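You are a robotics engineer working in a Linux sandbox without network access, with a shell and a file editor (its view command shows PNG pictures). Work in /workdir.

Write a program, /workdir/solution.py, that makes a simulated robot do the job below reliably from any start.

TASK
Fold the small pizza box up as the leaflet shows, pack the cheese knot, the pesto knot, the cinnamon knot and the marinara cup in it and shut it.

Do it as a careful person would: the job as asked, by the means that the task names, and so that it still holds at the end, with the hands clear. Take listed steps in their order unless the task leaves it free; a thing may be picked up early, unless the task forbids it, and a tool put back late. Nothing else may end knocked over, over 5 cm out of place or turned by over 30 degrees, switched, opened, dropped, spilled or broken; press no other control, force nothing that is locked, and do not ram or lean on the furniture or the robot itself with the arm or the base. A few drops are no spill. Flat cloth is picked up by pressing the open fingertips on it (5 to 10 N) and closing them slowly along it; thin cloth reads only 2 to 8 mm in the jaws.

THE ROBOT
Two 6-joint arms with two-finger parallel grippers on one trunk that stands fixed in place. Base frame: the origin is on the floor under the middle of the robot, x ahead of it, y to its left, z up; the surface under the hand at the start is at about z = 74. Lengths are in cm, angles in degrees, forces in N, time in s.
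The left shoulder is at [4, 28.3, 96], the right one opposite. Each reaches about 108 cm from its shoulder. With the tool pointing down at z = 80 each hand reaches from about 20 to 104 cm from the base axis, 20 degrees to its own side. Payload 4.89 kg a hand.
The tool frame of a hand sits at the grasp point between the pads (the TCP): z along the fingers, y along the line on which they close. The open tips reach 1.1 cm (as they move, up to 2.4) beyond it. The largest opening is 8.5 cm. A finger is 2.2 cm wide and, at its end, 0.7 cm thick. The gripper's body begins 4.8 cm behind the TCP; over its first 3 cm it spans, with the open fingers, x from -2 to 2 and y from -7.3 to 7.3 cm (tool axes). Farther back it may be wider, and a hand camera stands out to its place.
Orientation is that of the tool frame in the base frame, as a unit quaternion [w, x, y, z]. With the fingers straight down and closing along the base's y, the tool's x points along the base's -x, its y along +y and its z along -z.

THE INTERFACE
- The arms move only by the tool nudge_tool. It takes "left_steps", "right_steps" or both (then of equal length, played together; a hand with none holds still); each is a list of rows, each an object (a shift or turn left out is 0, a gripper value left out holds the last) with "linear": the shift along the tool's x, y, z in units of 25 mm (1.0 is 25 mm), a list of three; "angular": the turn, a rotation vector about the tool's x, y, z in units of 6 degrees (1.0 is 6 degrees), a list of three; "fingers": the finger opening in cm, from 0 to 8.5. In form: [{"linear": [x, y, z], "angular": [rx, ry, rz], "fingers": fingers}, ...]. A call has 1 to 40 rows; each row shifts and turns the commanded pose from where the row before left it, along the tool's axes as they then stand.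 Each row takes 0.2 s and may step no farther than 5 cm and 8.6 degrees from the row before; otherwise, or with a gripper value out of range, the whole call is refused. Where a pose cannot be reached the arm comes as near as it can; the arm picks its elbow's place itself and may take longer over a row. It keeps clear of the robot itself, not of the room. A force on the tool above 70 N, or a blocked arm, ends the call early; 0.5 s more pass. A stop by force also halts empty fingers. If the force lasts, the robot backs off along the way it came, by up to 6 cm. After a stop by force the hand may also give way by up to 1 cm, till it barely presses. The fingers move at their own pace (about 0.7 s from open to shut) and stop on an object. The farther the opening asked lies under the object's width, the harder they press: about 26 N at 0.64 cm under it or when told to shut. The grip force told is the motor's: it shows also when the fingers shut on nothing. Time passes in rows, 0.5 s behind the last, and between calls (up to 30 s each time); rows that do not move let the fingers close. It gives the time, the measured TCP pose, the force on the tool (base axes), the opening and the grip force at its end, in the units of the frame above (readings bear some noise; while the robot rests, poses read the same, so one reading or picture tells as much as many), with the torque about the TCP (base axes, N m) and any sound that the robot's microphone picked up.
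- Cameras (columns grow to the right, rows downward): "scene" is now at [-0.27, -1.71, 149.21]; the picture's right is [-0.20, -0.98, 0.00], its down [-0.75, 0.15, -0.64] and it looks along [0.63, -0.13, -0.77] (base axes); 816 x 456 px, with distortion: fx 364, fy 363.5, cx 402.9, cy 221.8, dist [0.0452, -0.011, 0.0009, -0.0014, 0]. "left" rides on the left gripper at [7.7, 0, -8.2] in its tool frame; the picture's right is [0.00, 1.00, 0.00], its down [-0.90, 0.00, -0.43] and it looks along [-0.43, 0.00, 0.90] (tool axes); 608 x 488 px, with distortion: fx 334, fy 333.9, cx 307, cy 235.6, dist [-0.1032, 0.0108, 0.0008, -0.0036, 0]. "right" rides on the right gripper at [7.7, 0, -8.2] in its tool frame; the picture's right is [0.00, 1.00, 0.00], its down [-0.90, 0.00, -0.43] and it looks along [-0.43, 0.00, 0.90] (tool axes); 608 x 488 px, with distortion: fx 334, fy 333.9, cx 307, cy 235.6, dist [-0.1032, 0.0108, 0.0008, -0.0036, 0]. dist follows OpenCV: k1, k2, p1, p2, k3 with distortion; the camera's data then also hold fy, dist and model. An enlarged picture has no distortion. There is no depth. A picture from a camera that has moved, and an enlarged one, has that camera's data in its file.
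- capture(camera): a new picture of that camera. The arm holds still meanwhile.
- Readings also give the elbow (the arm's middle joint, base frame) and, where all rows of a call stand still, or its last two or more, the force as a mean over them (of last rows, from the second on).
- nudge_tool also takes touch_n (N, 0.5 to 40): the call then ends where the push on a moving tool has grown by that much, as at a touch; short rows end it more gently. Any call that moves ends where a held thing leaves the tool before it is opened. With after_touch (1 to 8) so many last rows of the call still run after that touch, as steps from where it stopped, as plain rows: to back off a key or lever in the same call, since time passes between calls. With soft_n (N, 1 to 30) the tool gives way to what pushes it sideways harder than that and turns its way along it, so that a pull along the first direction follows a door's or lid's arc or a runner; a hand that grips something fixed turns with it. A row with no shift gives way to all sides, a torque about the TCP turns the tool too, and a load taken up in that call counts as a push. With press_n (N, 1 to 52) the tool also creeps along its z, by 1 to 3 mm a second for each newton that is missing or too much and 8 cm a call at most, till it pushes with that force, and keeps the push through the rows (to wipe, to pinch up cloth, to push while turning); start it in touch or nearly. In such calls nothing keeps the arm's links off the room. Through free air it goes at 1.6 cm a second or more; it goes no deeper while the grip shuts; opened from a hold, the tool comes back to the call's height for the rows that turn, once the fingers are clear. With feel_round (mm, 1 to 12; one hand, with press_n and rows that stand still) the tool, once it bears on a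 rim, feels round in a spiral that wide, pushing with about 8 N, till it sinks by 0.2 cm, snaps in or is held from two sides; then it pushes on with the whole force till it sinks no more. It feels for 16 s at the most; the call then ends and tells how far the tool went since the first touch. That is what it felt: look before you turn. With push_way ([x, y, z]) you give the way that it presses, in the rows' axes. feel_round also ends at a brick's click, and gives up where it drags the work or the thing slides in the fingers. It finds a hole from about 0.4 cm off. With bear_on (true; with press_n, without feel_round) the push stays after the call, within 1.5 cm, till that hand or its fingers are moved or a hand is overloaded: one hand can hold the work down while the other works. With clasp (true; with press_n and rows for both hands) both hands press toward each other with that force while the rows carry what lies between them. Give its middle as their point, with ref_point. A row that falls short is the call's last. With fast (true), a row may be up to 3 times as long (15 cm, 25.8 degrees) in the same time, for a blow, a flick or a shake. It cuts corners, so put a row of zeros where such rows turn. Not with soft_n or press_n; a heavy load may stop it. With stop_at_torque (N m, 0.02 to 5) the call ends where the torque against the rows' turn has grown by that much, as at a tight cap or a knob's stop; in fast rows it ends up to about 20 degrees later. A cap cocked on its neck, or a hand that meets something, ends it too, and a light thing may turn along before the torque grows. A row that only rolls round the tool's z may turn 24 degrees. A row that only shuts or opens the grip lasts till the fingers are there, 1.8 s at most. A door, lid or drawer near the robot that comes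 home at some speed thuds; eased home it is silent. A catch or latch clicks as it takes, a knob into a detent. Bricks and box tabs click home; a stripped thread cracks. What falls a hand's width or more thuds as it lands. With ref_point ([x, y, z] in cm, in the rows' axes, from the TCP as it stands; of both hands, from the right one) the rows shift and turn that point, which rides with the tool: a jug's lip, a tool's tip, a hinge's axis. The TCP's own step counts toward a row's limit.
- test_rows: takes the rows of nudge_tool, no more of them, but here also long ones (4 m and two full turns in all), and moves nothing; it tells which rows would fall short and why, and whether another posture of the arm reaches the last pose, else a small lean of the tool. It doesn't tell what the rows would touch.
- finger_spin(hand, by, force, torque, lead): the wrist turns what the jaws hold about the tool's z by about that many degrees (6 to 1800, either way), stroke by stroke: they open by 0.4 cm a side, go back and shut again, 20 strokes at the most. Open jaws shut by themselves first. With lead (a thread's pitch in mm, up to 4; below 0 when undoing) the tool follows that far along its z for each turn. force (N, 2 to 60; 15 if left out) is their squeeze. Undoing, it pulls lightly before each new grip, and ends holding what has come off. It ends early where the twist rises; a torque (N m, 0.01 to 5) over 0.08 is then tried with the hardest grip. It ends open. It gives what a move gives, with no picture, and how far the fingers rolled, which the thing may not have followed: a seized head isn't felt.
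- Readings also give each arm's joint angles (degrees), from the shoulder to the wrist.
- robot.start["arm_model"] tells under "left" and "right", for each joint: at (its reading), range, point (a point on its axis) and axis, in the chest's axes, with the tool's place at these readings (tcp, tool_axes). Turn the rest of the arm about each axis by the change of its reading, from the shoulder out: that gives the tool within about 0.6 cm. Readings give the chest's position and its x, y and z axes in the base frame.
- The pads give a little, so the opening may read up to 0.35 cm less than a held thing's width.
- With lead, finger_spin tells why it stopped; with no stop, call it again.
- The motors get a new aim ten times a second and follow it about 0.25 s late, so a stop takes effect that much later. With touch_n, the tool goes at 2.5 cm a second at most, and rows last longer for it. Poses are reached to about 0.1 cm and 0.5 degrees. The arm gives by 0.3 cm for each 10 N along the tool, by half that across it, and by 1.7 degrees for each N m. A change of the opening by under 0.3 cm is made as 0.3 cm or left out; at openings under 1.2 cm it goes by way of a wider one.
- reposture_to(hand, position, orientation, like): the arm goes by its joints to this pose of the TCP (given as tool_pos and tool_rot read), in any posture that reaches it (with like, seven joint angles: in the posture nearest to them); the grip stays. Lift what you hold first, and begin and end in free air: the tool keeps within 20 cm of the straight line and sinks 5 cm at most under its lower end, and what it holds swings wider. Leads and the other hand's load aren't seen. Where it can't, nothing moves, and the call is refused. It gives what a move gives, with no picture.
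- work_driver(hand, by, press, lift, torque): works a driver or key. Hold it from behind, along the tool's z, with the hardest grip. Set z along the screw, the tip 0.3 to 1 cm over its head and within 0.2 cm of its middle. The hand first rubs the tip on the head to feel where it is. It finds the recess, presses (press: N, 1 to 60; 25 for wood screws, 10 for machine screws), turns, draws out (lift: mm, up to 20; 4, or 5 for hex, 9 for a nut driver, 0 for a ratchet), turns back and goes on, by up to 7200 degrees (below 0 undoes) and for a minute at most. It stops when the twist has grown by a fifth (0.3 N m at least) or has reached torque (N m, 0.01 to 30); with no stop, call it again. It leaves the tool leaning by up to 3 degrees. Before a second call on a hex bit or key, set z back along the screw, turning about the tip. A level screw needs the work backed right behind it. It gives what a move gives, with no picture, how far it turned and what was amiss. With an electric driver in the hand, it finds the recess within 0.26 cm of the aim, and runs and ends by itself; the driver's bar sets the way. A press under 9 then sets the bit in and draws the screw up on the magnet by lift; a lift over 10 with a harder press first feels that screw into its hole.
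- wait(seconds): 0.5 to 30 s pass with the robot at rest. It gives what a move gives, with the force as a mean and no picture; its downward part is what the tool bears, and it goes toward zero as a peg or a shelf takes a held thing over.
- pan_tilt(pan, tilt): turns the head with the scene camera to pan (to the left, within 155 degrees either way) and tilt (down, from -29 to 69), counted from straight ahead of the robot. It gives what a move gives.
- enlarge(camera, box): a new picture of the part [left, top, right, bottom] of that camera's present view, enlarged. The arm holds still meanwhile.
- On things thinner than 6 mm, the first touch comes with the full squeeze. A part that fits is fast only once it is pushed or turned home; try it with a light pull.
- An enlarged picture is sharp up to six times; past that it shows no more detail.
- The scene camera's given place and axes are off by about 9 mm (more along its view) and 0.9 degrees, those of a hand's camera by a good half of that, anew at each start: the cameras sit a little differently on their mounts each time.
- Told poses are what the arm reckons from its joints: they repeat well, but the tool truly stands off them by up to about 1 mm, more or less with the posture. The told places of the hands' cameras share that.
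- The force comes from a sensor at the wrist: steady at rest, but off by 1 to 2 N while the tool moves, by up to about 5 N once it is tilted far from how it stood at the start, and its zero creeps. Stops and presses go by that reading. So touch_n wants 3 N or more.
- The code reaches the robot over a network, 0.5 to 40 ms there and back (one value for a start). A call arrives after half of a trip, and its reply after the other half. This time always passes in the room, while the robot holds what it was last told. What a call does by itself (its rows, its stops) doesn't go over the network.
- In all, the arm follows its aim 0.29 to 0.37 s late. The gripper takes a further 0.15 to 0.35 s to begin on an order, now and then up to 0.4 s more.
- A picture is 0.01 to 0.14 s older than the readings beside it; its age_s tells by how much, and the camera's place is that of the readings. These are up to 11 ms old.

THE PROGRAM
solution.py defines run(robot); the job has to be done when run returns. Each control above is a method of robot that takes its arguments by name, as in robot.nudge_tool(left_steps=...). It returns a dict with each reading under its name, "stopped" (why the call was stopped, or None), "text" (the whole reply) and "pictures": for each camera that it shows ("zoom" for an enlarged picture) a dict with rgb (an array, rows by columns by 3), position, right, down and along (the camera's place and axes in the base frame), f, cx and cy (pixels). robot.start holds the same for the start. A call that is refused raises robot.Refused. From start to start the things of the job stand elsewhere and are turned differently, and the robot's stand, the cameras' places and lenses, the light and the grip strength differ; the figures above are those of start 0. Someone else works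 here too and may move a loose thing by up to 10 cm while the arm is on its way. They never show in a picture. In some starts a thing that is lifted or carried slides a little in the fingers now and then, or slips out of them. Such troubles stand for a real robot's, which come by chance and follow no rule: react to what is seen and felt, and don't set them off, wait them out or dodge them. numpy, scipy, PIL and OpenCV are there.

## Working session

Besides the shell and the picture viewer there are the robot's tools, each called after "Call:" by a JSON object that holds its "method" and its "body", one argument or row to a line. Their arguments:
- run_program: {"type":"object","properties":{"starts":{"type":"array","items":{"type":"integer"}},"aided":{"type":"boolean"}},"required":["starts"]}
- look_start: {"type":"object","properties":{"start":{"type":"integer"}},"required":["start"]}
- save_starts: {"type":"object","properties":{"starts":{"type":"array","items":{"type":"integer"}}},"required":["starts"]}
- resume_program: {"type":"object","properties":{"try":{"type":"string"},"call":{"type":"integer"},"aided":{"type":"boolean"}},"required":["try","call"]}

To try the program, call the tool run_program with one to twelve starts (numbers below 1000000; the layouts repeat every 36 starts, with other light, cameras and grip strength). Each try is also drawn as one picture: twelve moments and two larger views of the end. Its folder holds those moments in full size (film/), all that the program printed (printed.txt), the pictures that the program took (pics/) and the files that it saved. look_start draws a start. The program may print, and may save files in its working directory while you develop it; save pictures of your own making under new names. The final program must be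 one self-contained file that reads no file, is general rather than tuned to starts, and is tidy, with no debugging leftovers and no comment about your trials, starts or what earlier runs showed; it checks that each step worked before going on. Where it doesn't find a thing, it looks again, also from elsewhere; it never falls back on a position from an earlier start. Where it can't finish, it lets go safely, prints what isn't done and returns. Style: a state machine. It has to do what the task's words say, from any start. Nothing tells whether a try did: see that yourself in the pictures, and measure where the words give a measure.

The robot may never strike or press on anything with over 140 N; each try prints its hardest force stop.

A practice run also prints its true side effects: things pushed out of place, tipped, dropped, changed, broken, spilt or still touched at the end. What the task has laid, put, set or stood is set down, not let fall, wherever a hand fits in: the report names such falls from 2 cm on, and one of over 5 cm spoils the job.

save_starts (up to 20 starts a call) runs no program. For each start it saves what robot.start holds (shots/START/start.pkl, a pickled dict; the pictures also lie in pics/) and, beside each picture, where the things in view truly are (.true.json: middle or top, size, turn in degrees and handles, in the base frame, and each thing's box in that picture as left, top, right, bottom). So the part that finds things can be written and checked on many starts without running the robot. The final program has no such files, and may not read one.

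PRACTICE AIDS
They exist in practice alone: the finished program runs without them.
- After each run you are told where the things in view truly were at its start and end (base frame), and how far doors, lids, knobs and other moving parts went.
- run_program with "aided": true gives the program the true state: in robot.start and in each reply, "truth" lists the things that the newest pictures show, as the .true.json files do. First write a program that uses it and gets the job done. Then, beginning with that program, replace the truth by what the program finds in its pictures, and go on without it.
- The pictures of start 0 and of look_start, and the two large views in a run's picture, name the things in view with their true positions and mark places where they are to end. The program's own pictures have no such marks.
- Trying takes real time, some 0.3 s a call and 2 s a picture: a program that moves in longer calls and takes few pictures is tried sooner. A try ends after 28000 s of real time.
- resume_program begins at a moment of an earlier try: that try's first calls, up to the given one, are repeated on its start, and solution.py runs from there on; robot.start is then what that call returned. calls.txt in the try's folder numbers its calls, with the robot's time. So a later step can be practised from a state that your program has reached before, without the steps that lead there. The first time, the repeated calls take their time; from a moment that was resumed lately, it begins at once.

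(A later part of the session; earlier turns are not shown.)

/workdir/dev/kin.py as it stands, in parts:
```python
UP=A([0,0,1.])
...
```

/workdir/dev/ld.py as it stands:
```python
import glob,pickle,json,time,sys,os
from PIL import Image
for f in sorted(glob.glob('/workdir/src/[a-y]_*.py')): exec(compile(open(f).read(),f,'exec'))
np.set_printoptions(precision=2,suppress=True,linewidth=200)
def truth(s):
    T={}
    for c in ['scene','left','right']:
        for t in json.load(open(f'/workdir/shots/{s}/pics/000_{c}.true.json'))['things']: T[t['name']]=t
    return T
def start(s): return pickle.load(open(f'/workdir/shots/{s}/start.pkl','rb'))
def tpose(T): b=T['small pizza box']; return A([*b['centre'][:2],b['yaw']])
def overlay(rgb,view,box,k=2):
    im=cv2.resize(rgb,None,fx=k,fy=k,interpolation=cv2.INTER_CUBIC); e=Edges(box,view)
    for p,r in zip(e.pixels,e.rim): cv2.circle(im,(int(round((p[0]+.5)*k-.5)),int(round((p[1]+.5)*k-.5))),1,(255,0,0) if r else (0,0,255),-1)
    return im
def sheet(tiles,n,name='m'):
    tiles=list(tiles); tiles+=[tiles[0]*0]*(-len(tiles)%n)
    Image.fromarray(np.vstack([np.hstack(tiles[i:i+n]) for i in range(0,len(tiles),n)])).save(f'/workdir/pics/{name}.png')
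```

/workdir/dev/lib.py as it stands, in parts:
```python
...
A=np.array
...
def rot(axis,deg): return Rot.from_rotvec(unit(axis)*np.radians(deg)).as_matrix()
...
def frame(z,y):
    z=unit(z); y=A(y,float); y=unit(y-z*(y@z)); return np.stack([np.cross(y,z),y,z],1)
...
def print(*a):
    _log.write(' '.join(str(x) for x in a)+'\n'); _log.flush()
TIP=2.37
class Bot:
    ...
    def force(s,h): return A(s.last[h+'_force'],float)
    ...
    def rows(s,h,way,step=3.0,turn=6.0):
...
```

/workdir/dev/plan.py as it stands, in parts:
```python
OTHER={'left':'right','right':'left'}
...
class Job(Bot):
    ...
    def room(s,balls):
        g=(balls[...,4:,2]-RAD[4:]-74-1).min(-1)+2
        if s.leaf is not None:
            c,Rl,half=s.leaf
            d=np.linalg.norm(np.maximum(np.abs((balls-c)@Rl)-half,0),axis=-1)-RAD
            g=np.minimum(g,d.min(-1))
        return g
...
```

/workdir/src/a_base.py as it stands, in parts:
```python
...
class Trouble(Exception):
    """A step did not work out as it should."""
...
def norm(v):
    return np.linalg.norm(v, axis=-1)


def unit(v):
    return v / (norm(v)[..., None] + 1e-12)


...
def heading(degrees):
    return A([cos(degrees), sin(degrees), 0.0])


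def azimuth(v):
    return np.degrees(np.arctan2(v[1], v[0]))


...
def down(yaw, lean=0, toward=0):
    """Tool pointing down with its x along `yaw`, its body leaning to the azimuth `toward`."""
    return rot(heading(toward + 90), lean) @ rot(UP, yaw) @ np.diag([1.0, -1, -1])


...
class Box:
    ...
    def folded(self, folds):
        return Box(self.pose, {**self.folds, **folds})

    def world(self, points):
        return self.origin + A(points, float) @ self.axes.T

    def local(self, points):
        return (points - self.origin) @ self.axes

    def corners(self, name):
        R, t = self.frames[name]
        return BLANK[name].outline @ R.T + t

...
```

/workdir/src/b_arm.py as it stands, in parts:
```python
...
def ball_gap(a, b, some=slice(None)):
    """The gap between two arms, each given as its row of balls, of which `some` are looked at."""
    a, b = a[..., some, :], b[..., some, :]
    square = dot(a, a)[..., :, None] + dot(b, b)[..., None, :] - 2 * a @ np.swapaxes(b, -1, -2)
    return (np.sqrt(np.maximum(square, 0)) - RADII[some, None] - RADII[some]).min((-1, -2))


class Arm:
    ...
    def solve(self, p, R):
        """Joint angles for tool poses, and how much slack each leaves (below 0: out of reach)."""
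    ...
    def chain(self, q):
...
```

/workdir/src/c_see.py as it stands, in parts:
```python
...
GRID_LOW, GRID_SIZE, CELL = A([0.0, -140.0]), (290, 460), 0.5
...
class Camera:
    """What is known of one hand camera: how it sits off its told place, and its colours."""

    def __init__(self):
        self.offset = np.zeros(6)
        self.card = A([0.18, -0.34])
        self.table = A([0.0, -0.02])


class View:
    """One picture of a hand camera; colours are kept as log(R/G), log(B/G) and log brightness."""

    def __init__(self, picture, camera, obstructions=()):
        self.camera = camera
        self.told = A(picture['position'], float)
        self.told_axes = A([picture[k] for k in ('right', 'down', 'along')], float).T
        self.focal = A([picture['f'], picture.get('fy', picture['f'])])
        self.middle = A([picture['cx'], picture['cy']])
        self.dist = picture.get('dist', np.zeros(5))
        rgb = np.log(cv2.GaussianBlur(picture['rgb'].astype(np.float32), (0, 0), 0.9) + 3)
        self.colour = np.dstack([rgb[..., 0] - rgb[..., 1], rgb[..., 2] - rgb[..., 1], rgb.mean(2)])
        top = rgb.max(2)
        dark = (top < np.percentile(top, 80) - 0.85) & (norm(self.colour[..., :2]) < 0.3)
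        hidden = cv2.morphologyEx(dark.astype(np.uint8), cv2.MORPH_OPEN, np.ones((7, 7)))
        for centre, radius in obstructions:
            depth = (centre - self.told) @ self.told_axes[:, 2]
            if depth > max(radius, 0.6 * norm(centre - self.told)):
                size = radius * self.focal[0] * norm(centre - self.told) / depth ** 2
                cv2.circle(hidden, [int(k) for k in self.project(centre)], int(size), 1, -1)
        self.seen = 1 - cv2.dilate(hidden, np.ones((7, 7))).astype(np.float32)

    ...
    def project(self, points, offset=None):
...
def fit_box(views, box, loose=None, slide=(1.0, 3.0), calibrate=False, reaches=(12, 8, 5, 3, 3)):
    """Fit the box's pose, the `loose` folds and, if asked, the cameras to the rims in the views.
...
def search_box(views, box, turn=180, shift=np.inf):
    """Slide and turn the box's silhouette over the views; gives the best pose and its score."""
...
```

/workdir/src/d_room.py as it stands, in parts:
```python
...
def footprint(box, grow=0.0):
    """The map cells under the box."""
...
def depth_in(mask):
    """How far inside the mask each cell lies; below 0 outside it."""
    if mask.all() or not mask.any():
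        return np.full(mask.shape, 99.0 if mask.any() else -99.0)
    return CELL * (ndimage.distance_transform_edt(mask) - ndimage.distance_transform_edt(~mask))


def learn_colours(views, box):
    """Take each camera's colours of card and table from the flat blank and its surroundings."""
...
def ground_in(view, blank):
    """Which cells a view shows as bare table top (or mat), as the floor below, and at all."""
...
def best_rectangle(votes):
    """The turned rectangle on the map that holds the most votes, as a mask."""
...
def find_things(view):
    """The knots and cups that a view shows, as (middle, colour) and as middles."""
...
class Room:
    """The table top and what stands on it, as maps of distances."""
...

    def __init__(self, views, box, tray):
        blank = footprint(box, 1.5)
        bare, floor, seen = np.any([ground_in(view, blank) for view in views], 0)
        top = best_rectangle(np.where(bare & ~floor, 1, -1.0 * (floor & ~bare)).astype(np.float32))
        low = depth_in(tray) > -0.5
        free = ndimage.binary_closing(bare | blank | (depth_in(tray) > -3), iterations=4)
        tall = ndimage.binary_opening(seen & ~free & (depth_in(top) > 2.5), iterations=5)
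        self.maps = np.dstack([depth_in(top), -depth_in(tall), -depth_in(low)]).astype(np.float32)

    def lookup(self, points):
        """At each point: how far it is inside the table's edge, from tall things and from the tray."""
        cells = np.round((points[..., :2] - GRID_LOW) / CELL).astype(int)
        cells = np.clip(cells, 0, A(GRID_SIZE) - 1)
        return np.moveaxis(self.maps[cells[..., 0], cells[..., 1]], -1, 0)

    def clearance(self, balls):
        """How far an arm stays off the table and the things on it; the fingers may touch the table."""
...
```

```bash
cd /workdir && cat > src/f_move.py <<'E'


# ------------------------------------------------------------------------------------ moving

Pose = namedtuple('Pose', 'p R fingers', defaults=[None])
PARKING = [(x, y, z) for x, y in ((44, 28), (38, 50), (55, 50), (24, 70), (45, 76), (48, 5), (68, 30))
           for z in (112, 124)]


def shifted(pose, by):
    return pose._replace(p=pose.p + by)


def stepped(start, way, step, turn):
    """The poses of a way, with more put in between where a step would be too long."""
    poses = []
    for pose in way:
        spin = Rotation.from_matrix(start.R.T @ pose.R).as_rotvec(degrees=True)
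        count = int(max(norm(pose.p - start.p) / step, norm(spin) / turn) - 1e-6) + 1
        poses += [Pose(start.p + (pose.p - start.p) * k / count,
                       start.R @ rot(unit(spin), norm(spin) * k / count), pose.fingers)
                  for k in range(1, count + 1)]
        start = pose
    return poses


def row_between(a, b):
    spin = Rotation.from_matrix(a.R.T @ b.R).as_rotvec(degrees=True)
    row = {'linear': np.round(a.R.T @ (b.p - a.p) / 2.5, 5).tolist(),
           'angular': np.round(spin / 6, 5).tolist()}
    return row if b.fingers is None else {**row, 'fingers': float(b.fingers)}


def joined(postures):
    """Joint angles along straight legs between postures, about 2 degrees apart."""
    return np.concatenate([np.linspace(a, b, 2 + int(abs(b - a).max() / 2))
                           for a, b in zip(postures, postures[1:])])


class Motion:
    """Moves the arms, keeping them clear of the room, the box and each other."""

    def __init__(self, robot):
        self.robot, self.reading = robot, robot.start
        self.aim = {hand: self.pose(hand) for hand in HANDS}
        self.room, self.box = Room(), Box()
        self.random = np.random.default_rng(0)

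    def read(self, hand, what):
        return A(self.reading[f'{hand}_{what}'], float)

    def pose(self, hand):
        turn = Rotation.from_quat(np.roll(self.read(hand, 'tool_rot'), -1))
        return Pose(self.read(hand, 'tool_pos'), turn.as_matrix())

    def tip(self, hand):
        """Where the closed fingertips are, in the box frame."""
        pose = self.pose(hand)
        return self.box.local(pose.p + pose.R[:, 2] * TIP)

    def joints(self, hand):
        return ARMS[hand].solve(*self.pose(hand)[:2])[0]

    def shape(self, hand):
        return ARMS[hand].balls(self.joints(hand), self.read(hand, 'opening'))

    def at(self, tip, R, fingers=None):
        """The pose that puts the closed fingertips at a point of the box frame."""
        R = self.box.axes @ R
        return Pose(self.box.world(tip) - R[:, 2] * TIP, R, fingers)

    def settle(self, *hands):
        self.aim.update({hand: self.pose(hand) for hand in hands})

    def go_together(self, ways, step=3.0, turn=6.0, rest=0, **options):
        """Move hands through their poses, then rest for some rows. Tells if a touch ended it."""
        paths = {hand: stepped(self.aim[hand], way, step, turn) for hand, way in ways.items()}
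        count = max(map(len, paths.values())) + rest
        paths = {hand: [self.aim[hand]] + path + [path[-1]._replace(fingers=None)] * (count - len(path))
                 for hand, path in paths.items()}
        for first in range(0, count, 40):
            self.reading = self.robot.nudge_tool(**options, **{
                f'{hand}_steps': list(map(row_between, path[first:first + 40], path[first + 1:]))
                for hand, path in paths.items()})
            self.aim.update({hand: path[min(first + 40, count)]._replace(fingers=None)
                             for hand, path in paths.items()})
            stop = self.reading['stopped'] or ''
            if 'out of reach' in self.reading['text']:
                short = max(norm(self.pose(hand).p - self.aim[hand].p) for hand in ways)
                self.settle(*ways)
                if short > 1 and not stop:
                    raise Trouble('an arm fell short of its pose')
            if stop:
                self.settle(*ways)
                if 'left the tool' in stop:
                    done = first + int(re.search(r'row (\d+)', stop)[1])
                    return self.go_together({hand: path[min(done + 1, count):] for hand, path in paths.items()},
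                                            step, turn, **options)
                if 'touch_n' in options and 'changed by' in stop:
                    return True
                raise Trouble(stop)
        if 'press_n' in options:
            self.settle(*ways)
        return False

    def go(self, hand, way, **options):
        return self.go_together({hand: way}, **options)

    def stay(self, hand, fingers=None, rest=3, **options):
        """Stand still for some rows, perhaps setting the fingers."""
        self.go(hand, [self.aim[hand]._replace(fingers=fingers)], rest=rest, **options)

    def feel_along(self, hand, way, **options):
        """Move through free air with care; a touch that is met twice at one place is an obstacle."""
        met = np.inf
        while self.go(hand, way, touch_n=6, **options):
            if norm(self.aim[hand].p - met) < 0.7:
                raise Trouble('something is in the way of the fingers')
            met, way = self.aim[hand].p, way[-1:]

    def land(self, hand, pose):
        """Come down until the fingers touch, which has to be near the pose."""
        self.feel_along(hand, [shifted(pose, 1.2 * UP)])
        if not self.go(hand, [shifted(pose, -1.2 * UP)], step=0.3, touch_n=4):
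            raise Trouble('the fingers found nothing to press on')

    def pressing(self, hand, force):
        """The options of a move that pushes straight down with a force."""
        return {'press_n': force, 'push_way': (-self.aim[hand].R[2]).tolist()}

    def rise(self, hand, height=HOVER):
        """Lift a hand straight up until its fingertips are so high, or as far as it can go."""
        self.settle(hand)
        pose = self.aim[hand]
        lifts = np.arange(0.5, height - self.tip(hand)[2] + 0.5, 0.5)
        lifts = lifts[ARMS[hand].solve(pose.p + np.outer(lifts, UP), np.tile(pose.R, (len(lifts), 1, 1)))[1] > 0.2]
        if len(lifts):
            self.go(hand, [shifted(pose, lift * UP) for lift in (lifts[0], lifts[-1])], rest=1)
            self.settle(hand)

    def detours(self, hand, start, goal):
        """Rows of postures from start to goal: straight, lifted, drawn in, and then at random."""
        arm, lifted = ARMS[hand], []
        for posture in (start, goal):
            p, R, _ = arm.chain(posture)
            q, slack = arm.solve(p + np.outer([0, 6, 14, 24], UP), A([R] * 4))
            lifted.append([posture] + list(q[1:][slack[1:] > 0.5]))
        pairs = sorted(((a, b) for a in lifted[0] for b in lifted[1]),
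                       key=lambda pair: abs(pair[0] - start).max() + abs(pair[1] - goal).max())
        yield from ([start, a, b, goal] for a, b in pairs)
        drawn_in = arm.solve(arm.base + (36, 0, 22), down(180))[0]
        for share in (0.35, 0.7, 1):
            for a, b in pairs[::3]:
                pull = share * A([0, 1, 1, 1, 1, 0])
                yield [start, a, a + pull * (drawn_in - a), b + pull * (drawn_in - b), b, goal]
        for _ in range(40):
            a, b = pairs[self.random.integers(len(pairs))]
            via = (a + b) / 2 + (drawn_in - (a + b) / 2) * self.random.random() * A([0, 1, 1, 1, 1, 0])
            via += self.random.normal(size=6) * (20, 6, 6, 6, 0, 50)
            yield [start, a, np.clip(via, *(arm.LIMITS + (5, -5)).T), b, goal]

    def route(self, hand, start, goal, other, opening):
        """Joint angles along a free way between two postures, with the other arm's shape given."""
        def gaps(postures):
            balls = ARMS[hand].balls(postures, opening)
            return np.min([self.room.clearance(balls), (self.box.distance(balls) - RADII).min(-1),
                           balls[:, 0, 2] - TABLE - 6, ball_gap(balls, other) - 1], 0)

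        ends = gaps(A([start, goal])) - 0.4
        if ball_gap(ARMS[hand].balls(goal, opening), other) < 0.5:
            return None
        for postures in self.detours(hand, start, goal):
            path = joined(postures)
            along = np.r_[0, np.cumsum(abs(np.diff(path[:, :5], axis=0)).max(1))] * 0.1
            if (gaps(path) > np.minimum(np.minimum(ends[0] + along, ends[1] + along[-1] - along), 2.5)).all():
                return path
        return None

    def parkings(self, hand):
        """Postures in which an arm waits, the nearest first."""
        arm, now = ARMS[hand], self.joints(hand)
        places = A(PARKING) * (1, arm.side, 1)
        postures = arm.solve(places, A([down(180)] * len(places)))[0]
        postures[:, 5] = np.clip(now[5], -100, 100)
        return postures[np.argsort(abs(postures - now)[:, :5].max(1) + np.maximum(abs(places[:, 1]) - 60, 0))]

    def orders(self, goals, is_clear):
        """Ways to order the moves of the two arms so that each reaches its goal, the simplest first."""
        moves = list(goals.items())
        hand, other = moves[0][0], OTHER[moves[0][0]]
        if len(moves) == 2:
            ends = [moves[1]]
        else:
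            ends = [(other, q) for q in [self.joints(other), *self.parkings(other)] if is_clear(q)][:5]
        for end in ends:
            yield [end, moves[0]]
            yield [moves[0], end]
        for end in ends[:2]:
            for mine, theirs in zip(self.parkings(hand)[:6], self.parkings(other)):
                yield [(hand, mine), end, moves[0]]
                yield [(other, theirs), moves[0], end]

    def travel(self, goals, sweep=None, sight=None):
        """Bring one hand or both to their poses through free air.

        A second arm without a goal keeps off the shapes in `sweep` and out of the balls of `sight`.
        """
        def is_clear(posture):
            shape = ARMS[OTHER[hand]].balls(posture, 8.5)
            if sight is not None and (norm(shape[:, None] - sight[:, :3]) < RADII[:, None] + sight[:, 3]).any():
                return False
            return ball_gap(np.concatenate([[ARMS[hand].balls(postures[hand], 8.5)], sweep]), shape).min() > 4

        self.settle(*HANDS)
        hand = next(iter(goals))
        sweep = np.zeros((0, len(RADII), 3)) if sweep is None else sweep
        postures = {each: ARMS[each].solve(pose.p, pose.R)[0] for each, pose in goals.items()}
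        openings = {each: self.read(each, 'opening') for each in HANDS}
        openings.update({each: pose.fingers for each, pose in goals.items() if pose.fingers is not None})
        for order in self.orders(postures, is_clear):
            now, routes = {each: self.joints(each) for each in HANDS}, []
            for mover, goal in order:
                if abs(goal - now[mover]).max() > 0.01:
                    other = ARMS[OTHER[mover]].balls(now[OTHER[mover]], openings[OTHER[mover]])
                    routes.append((mover, self.route(mover, now[mover], goal, other, openings[mover])))
                    now[mover] = goal
                    if routes[-1][1] is None:
                        break
            else:
                for mover, path in routes:
                    self.follow(mover, path, goals[mover].fingers if mover in goals else None)
                return
        raise Trouble('there is no free way for the arms')

    def follow(self, hand, path, fingers):
        p, R, _ = ARMS[hand].chain(path)
        effort = np.maximum(norm(np.diff(p, axis=0)) / 4.4, A(list(map(angle_between, R, R[1:]))) / 7.8)
        effort = np.r_[0, np.cumsum(effort + 1e-6)]
        marks = np.linspace(0, effort[-1], 2 + int(effort[-1]))[1:]
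        p, R, _ = ARMS[hand].chain(np.stack([np.interp(marks, effort, joint) for joint in path.T], -1))
        self.go(hand, [Pose(*pose, fingers) for pose in zip(p, R)], step=4.9, turn=8.5, rest=1)
        self.settle(hand)


class Sight(Motion):
    """Takes the hand cameras to where they see, and keeps the picture of the box up to date."""
    CAMERA, GAZE = A([7.7, 0, -8.2]), A([-0.3, 0, 0.954])

    def __init__(self, robot):
        super().__init__(robot)
        self.cameras = {hand: Camera() for hand in HANDS}
        self.locked = ()

    def picture(self, hand):
        picture = self.robot.capture(camera=hand)['pictures'][hand]
        return View(picture, self.cameras[hand], zip(self.shape(OTHER[hand]), RADII + 0.5))

    def view_of(self, focus, distance, yaws, hands=HANDS):
        """A picture from above a point, with the hand turned to the earliest of the yaws that suits."""
        options = []
        for hand in hands:
            arm, now = ARMS[hand], self.joints(hand)
            for rank, yaw in enumerate(yaws):
                for lean in (0, 12, 24, 36):
                    R = rot(heading(azimuth(arm.base - focus) + 90), lean) @ down(yaw, 17.5, yaw + 180)
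                    for more in (0, 5, 10):
                        p = focus - R @ (self.GAZE * (distance + more) + self.CAMERA)
                        q, slack = arm.solve(p, R)
                        balls = arm.balls(q, 8.5)
                        if min(slack, self.room.clearance(balls), (self.box.distance(balls) - RADII).min()) > 1.5:
                            cost = 25 * rank + 12 * (lean + more) + abs(q - now).max()
                            options.append((cost, hand, Pose(p, R, 8.5)))
                            break
        if not options:
            return None
        _, hand, pose = min(options, key=lambda option: option[0])
        eye = pose.p + pose.R @ self.CAMERA
        self.travel({hand: pose}, sight=np.linspace([*eye, 4], [*focus, 22], 6))
        return self.picture(hand)

    def slack_folds(self):
        """The folds that spring, with how far they may be off."""
        return {name: 3 for name, fold in self.box.folds.items() if abs(fold) > 5 and name not in self.locked}

    def locate(self, *hands):
        """Correct the box's pose from where the cameras are now."""
        box, share, _ = fit_box([self.picture(hand) for hand in hands], self.box, self.slack_folds())
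        if share < 0.45 or norm((box.pose - self.box.pose) * (1, 1, 0.3)) > 1.5:
            raise Trouble('the box is not where it was')
        self.box = self.box.at(box.pose)

    def inspect(self, names=(), focus=(0, 7)):
        """Look at the box from above; find its pose anew, and how far the named panels are folded."""
        views = []
        for turns, distance in (((0, 180, 30, 210, -30, 150, 60, 240, -60, 120), 38), ((90, 270, 60, 240), 46)):
            view = self.view_of(self.box.world([*focus, 0]), distance, self.box.pose[2] + A(turns))
            views += [view] * (view is not None)
            box = measure_box(views, self.box, names, self.slack_folds()) if views else None
            if box is not None:
                self.box = box
                return views
        raise Trouble('the box is not to be seen')
E
python3 - <<'E'
import re
p='/workdir/src/c_see.py'; s=open(p).read()
s+='''

def measure_box(views, box, names, loose):
    """The box as the views show it, where it may have moved and the named folds may be anything."""
    cards = [((2 * view.card() - 1) * view.seen)[::2, ::2] for view in views]

    def likeness(guess):
        total = 0
        for view, card in zip(views, cards):
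            shape = np.zeros(card.shape, np.uint8)
            for name in BLANK:
                cv2.fillConvexPoly(shape, np.round(view.project(guess.corners(name)) * 8).astype(np.int32), 1, shift=4)
            total += card[shape > 0].sum()
        return total

    for lost in (False, True):
        guess = search_box(views, box, turn=45, shift=20)[0] if lost else box
        guess = guess.at(fit_box(views, guess, {**loose, **dict.fromkeys(names, 10)}, slide=(2, 5))[0].pose)
        for name in names * 2:
            guess = max((guess.folded({name: fold}) for fold in [guess.folds[name], *range(0, 130, 5)]), key=likeness)
        guess, share, _ = fit_box(views, guess, {**loose, **dict.fromkeys(names, 10)}, reaches=(8, 5, 3, 3))
        if share > 0.6:
            return guess
    return None
'''
open(p,'w').write(s)
p='/workdir/src/d_room.py'; s=open(p).read()
old=s[s.index("    def __init__(self, views, box, tray):"):s.index("    def lookup(self, points):")]
new='''    def __init__(self):
        self.maps = np.full(GRID_SIZE + (3,), (99, -99, 99), np.float32)

    def chart(self, views, box, tray):
        """Until this is done, tall things are taken to stand everywhere."""
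        blank = footprint(box, 1.5)
        bare, floor, seen = np.any([ground_in(view, blank) for view in views], 0)
        top = best_rectangle(np.where(bare & ~floor, 1, -1.0 * (floor & ~bare)).astype(np.float32))
        free = ndimage.binary_closing(bare | blank | (depth_in(tray) > -3), iterations=4)
        tall = ndimage.binary_opening(seen & ~free & (depth_in(top) > 2.5), iterations=5)
        self.maps[..., 0], self.maps[..., 1] = depth_in(top), -depth_in(tall)
        self.set_tray(tray)

    def set_tray(self, tray):
        self.maps[..., 2] = -depth_in(tray) - 0.5

'''
s=s.replace(old,new); open(p,'w').write(s)
E
```

```text
(no output)
```

```bash
cd /workdir && cat > dev/t4.py <<'E'
exec(open('/workdir/dev/ld.py').read())
tiles=[]
for run in sorted(glob.glob('/workdir/runs/039_start*/data.pkl')):
    D=pickle.load(open(run,'rb')); cams={h:Camera() for h in HANDS}
    V=[View(r['pictures'][c],cams[c]) for tag,c,r,T in D if tag=='blank']
    b,sc=search_box(V[:1],Box()); learn_colours(V,b)
    b,sh,sd=fit_box(V,b,slide=(3,5),calibrate=True,reaches=(20,14,8,5,3,3))
    i=-1; out=[]
    for tag,c,r,T in D:
        if tag=='hover': i+=1
        if tag in('hover','placed'):
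            v=View(r['pictures'][c],cams[c]); k,cu=find_things(v); m=[x[0] for x in k] if i<3 else cu
            t=A(T[THINGS[i]]['centre'][:2]); e=min([x-t for x in m],key=norm) if m else None
            out.append(f"{tag[0]}{len(k)}{len(cu)} {e}")
        if 'start0' in run and tag in('hover','held','carried','placed') and i in(0,3): tiles.append(cv2.resize(r['pictures'][c]['rgb'],None,fx=.6,fy=.6,interpolation=cv2.INTER_AREA))
    print(run[14:26],*out)
sheet(tiles,4)
E
python3 dev/t4.py
```

```text
039_start0/d h10 [ 0.02 -0.15] p10 [-0.09 -0.23] h20 [ 0.1  -0.12] p20 [-0.03 -0.17] h10 [ 0.01 -0.23] p20 [-0.01 -0.25] h01 [-0.01 -0.2 ] p21 [-0.08 -0.14]
039_start12/ h21 [ 0.01 -0.08] p10 [-0.2 -0.2] h10 [-0.12 -0.05] p20 [-0.08 -0.05] h10 [-0.01 -0.15] p20 [-0.18 -0.  ] h01 [-0.   -0.11] p21 [-0.11  0.04]
039_start2/d h11 [ 0.27 -0.24] p10 [ 0.01 -0.03] h20 [ 0.25 -0.18] p20 [ 0.27 -0.12] h01 None p30 [-0.1 -0.1] h01 [ 0.2  -0.17] p21 [ 0.22 -0.09]
039_start29/ h21 [0.03 0.18] p10 [-0.03 -0.17] h20 [-0.04  0.12] p20 [ 0.06 -0.01] h10 [-0.14  0.07] p20 [-0.03 -0.07] h01 [-0.09  0.  ] p31 [ 0.05 -0.04]
039_start30/ h21 [ 0.08 -0.05] p10 [ 0.08 -0.02] h01 None p20 [ 0.1 -0. ] h10 [ 0.27 -0.05] p30 [ 0.16 -0.06] h00 None p21 [0.11 0.04]
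039_start4/d h11 [0.07 0.07] p10 [0.1  0.05] h20 [0.07 0.11] p20 [0.04 0.03] h10 [ 0.01 -0.  ] p30 [0.05 0.1 ] h01 [-0.09  0.08] p30 None
```

View /workdir/pics/m.png

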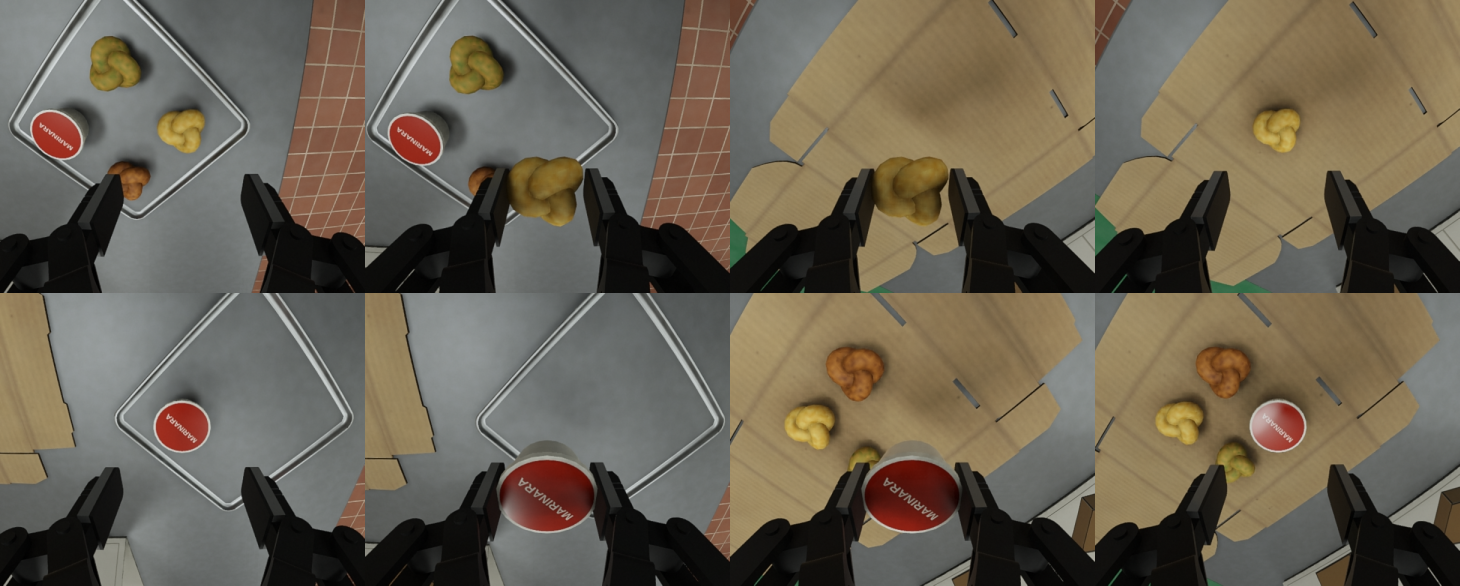

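```bash
cd /workdir && cat > dev/t5.py <<'E'
exec(open('/workdir/dev/ld.py').read())
tiles=[]
for st,tg,idx in((2,'hover',2),(30,'hover',1),(30,'hover',3),(4,'placed',3)):
    D=pickle.load(open(f'/workdir/runs/039_start{st}/data.pkl','rb')); cams={h:Camera() for h in HANDS}
    V=[View(r['pictures'][c],cams[c]) for tag,c,r,T in D if tag=='blank']
    b,sc=search_box(V[:1],Box()); learn_colours(V,b)
    tag,c,r,T=[d for d in D if d[0]==tg][idx]; v=View(r['pictures'][c],cams[c]); rgb=r['pictures'][c]['rgb']
    col=cv2.GaussianBlur(v.colour,(0,0),.8)-np.r_[v.camera.table,0]
    dough=np.clip((-col[...,1]-.42)/.12,0,1)*(col[...,0]>-.1); red=np.clip((col[...,0]+col[...,1]-.06)/.1,0,1)*(col[...,0]>.1)
    tiles+=[cv2.resize(x,None,fx=.6,fy=.6,interpolation=cv2.INTER_AREA) for x in(rgb,(np.dstack([red,dough,1-v.seen])*255).astype(np.uint8))]
sheet(tiles,4)
E
python3 dev/t5.py
```

```text
(no output)
```

View /workdir/pics/m.png

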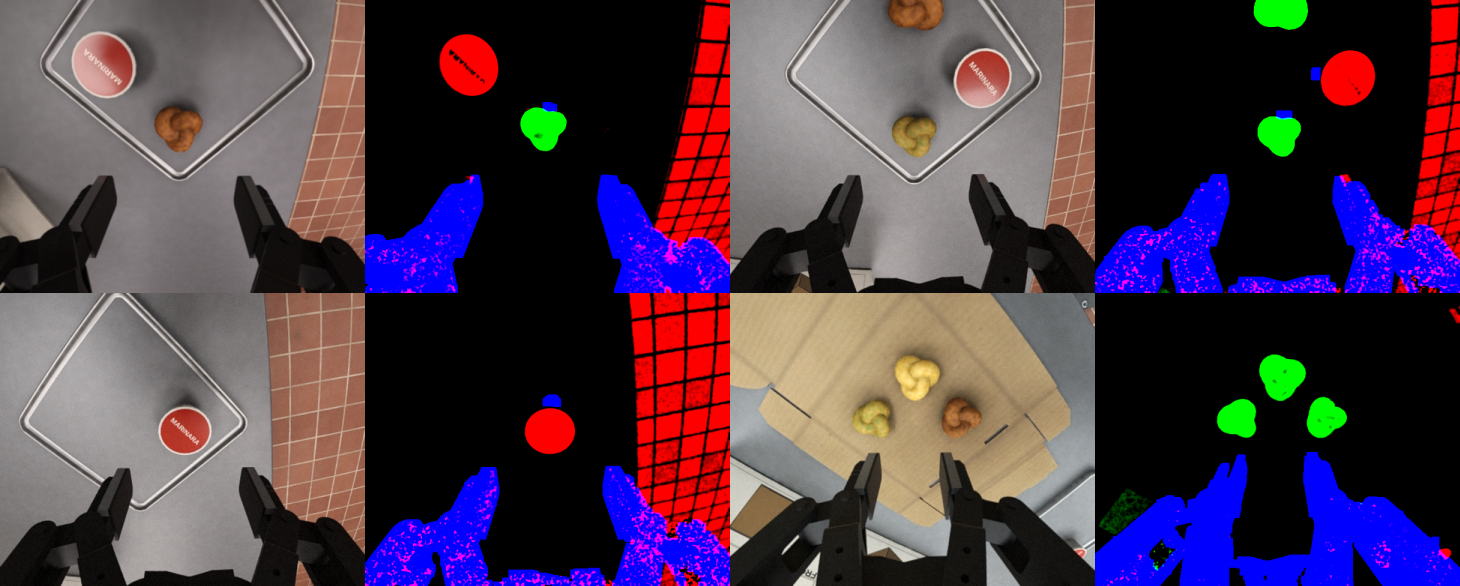

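```bash
cd /workdir && python3 - <<'E'
p='/workdir/src/c_see.py'; s=open(p).read()
s=s.replace("""        hidden = cv2.morphologyEx(dark.astype(np.uint8), cv2.MORPH_OPEN, np.ones((7, 7)))
""","""        parts, _ = ndimage.label(cv2.morphologyEx(dark.astype(np.uint8), cv2.MORPH_OPEN, np.ones((7, 7))))
        hidden = ((parts > 0) & (np.bincount(parts.ravel())[parts] > 2500)).astype(np.uint8)
""")
open(p,'w').write(s)
E
python3 dev/t4.py | cut -c1-220; grep -A12 'close marinara cup 5.8 ' runs/039_start4/log.txt | cut -c1-200;  grep -A30 'close marinara cup 5.8 ' runs/039_start4/log.txt | grep '##' | tail -6; cat runs/039_start4/printed.txt | head
```

```text
039_start0/d h21 [ 0.02 -0.15] p10 [-0.09 -0.23] h20 [ 0.1  -0.12] p20 [-0.03 -0.17] h11 [ 0.01 -0.23] p20 [-0.01 -0.25] h01 [-0.01 -0.2 ] p21 [-0.08 -0.14]
039_start12/ h21 [ 0.01 -0.08] p10 [-0.2 -0.2] h10 [-0.12 -0.05] p20 [-0.08 -0.05] h11 [-0.01 -0.15] p20 [-0.18 -0.  ] h01 [-0.   -0.11] p21 [-0.11  0.04]
039_start2/d h21 [ 0.27 -0.24] p10 [ 0.01 -0.03] h20 [ 0.25 -0.18] p20 [ 0.27 -0.12] h11 [ 0.22 -0.17] p30 [-0.1 -0.1] h01 [ 0.2  -0.17] p21 [ 0.22 -0.09]
039_start29/ h31 [0.03 0.18] p10 [-0.03 -0.17] h21 [-0.04  0.12] p20 [ 0.06 -0.01] h11 [-0.14  0.07] p20 [-0.03 -0.07] h01 [-0.09  0.  ] p31 [ 0.05 -0.04]
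039_start30/ h21 [ 0.08 -0.05] p10 [ 0.08 -0.02] h11 [ 0.09 -0.07] p20 [ 0.1 -0. ] h10 [ 0.27 -0.05] p30 [ 0.16 -0.06] h01 [0.12 0.02] p21 [0.11 0.04]
039_start4/d h11 [0.07 0.07] p10 [0.1  0.05] h20 [0.07 0.11] p20 [0.04 0.03] h10 [ 0.01 -0.  ] p30 [0.05 0.1 ] h01 [-0.09  0.08] p30 None
   ## close marinara cup 5.8 5.85 0.1 [0.  0.  0.6]
[88] t=143.8  right p=[76.25 17.17 84.72] err=[-3.35 -4.13  7.67] 0.6deg F=[-0.2  0.   0.4] op=5.55 gf=0.0 
   ## close marinara cup 5.49 5.55 0.0 [-0.2  0.   0.4]
[89] t=145.1  right p=[76.25 17.16 84.73] err=[-3.35 -4.14  7.68] 0.6deg F=[-0.1 -0.3  0.5] op=5.15 gf=0.0 
   ## close marinara cup 5.180000000000001 5.15 0.0 [-0.1 -0.3  0.5]
[90] t=146.3  right p=[76.25 17.17 84.72] err=[-3.35 -4.13  7.67] 0.6deg F=[-0.1 -0.1  0.5] op=4.85 gf=0.1 
   ## close marinara cup 4.870000000000001 4.85 0.1 [-0.1 -0.1  0.5]
[91] t=147.6  right p=[76.25 17.17 84.72] err=[-3.35 -4.13  7.67] 0.6deg F=[-0.3 -0.2  0.6] op=4.53 gf=0.1 
   ## close marinara cup 4.560000000000001 4.53 0.1 [-0.3 -0.2  0.6]
[92] t=148.9  right p=[76.25 17.16 84.72] err=[-3.35 -4.14  7.67] 0.6deg F=[-0.1 -0.1  0.3] op=4.25 gf=0.1 
   ## close marinara cup 4.250000000000002 4.25 0.1 [-0.1 -0.1  0.3]
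[93] t=150.8  right p=[76.25 17.17 84.72] err=[-3.35 -4.13  7.67] 0.6deg F=[-0.2 -0.3  0.3] op=3.92 gf=0.0 
   ## close marinara cup 3.9400000000000017 3.92 0.0 [-0.2 -0.3  0.3]
   ## close marinara cup 3.0100000000000016 3.05 0.1 [ 0.  -0.1  0.3]
   ## lifted 3.05 0.0 [-0.4  0.  -0.2]
   ## [  3.54   4.34 -11.67] [5.2, 5.2, 2.7]
   ## [  0.41  41.53 -11.18]
   ## down 3.05 0.0 [-0.2 -0.1  0.1]
   ## at [  1.21 -40.48   1.7 ] [5.2, 5.2, 2.7]
```

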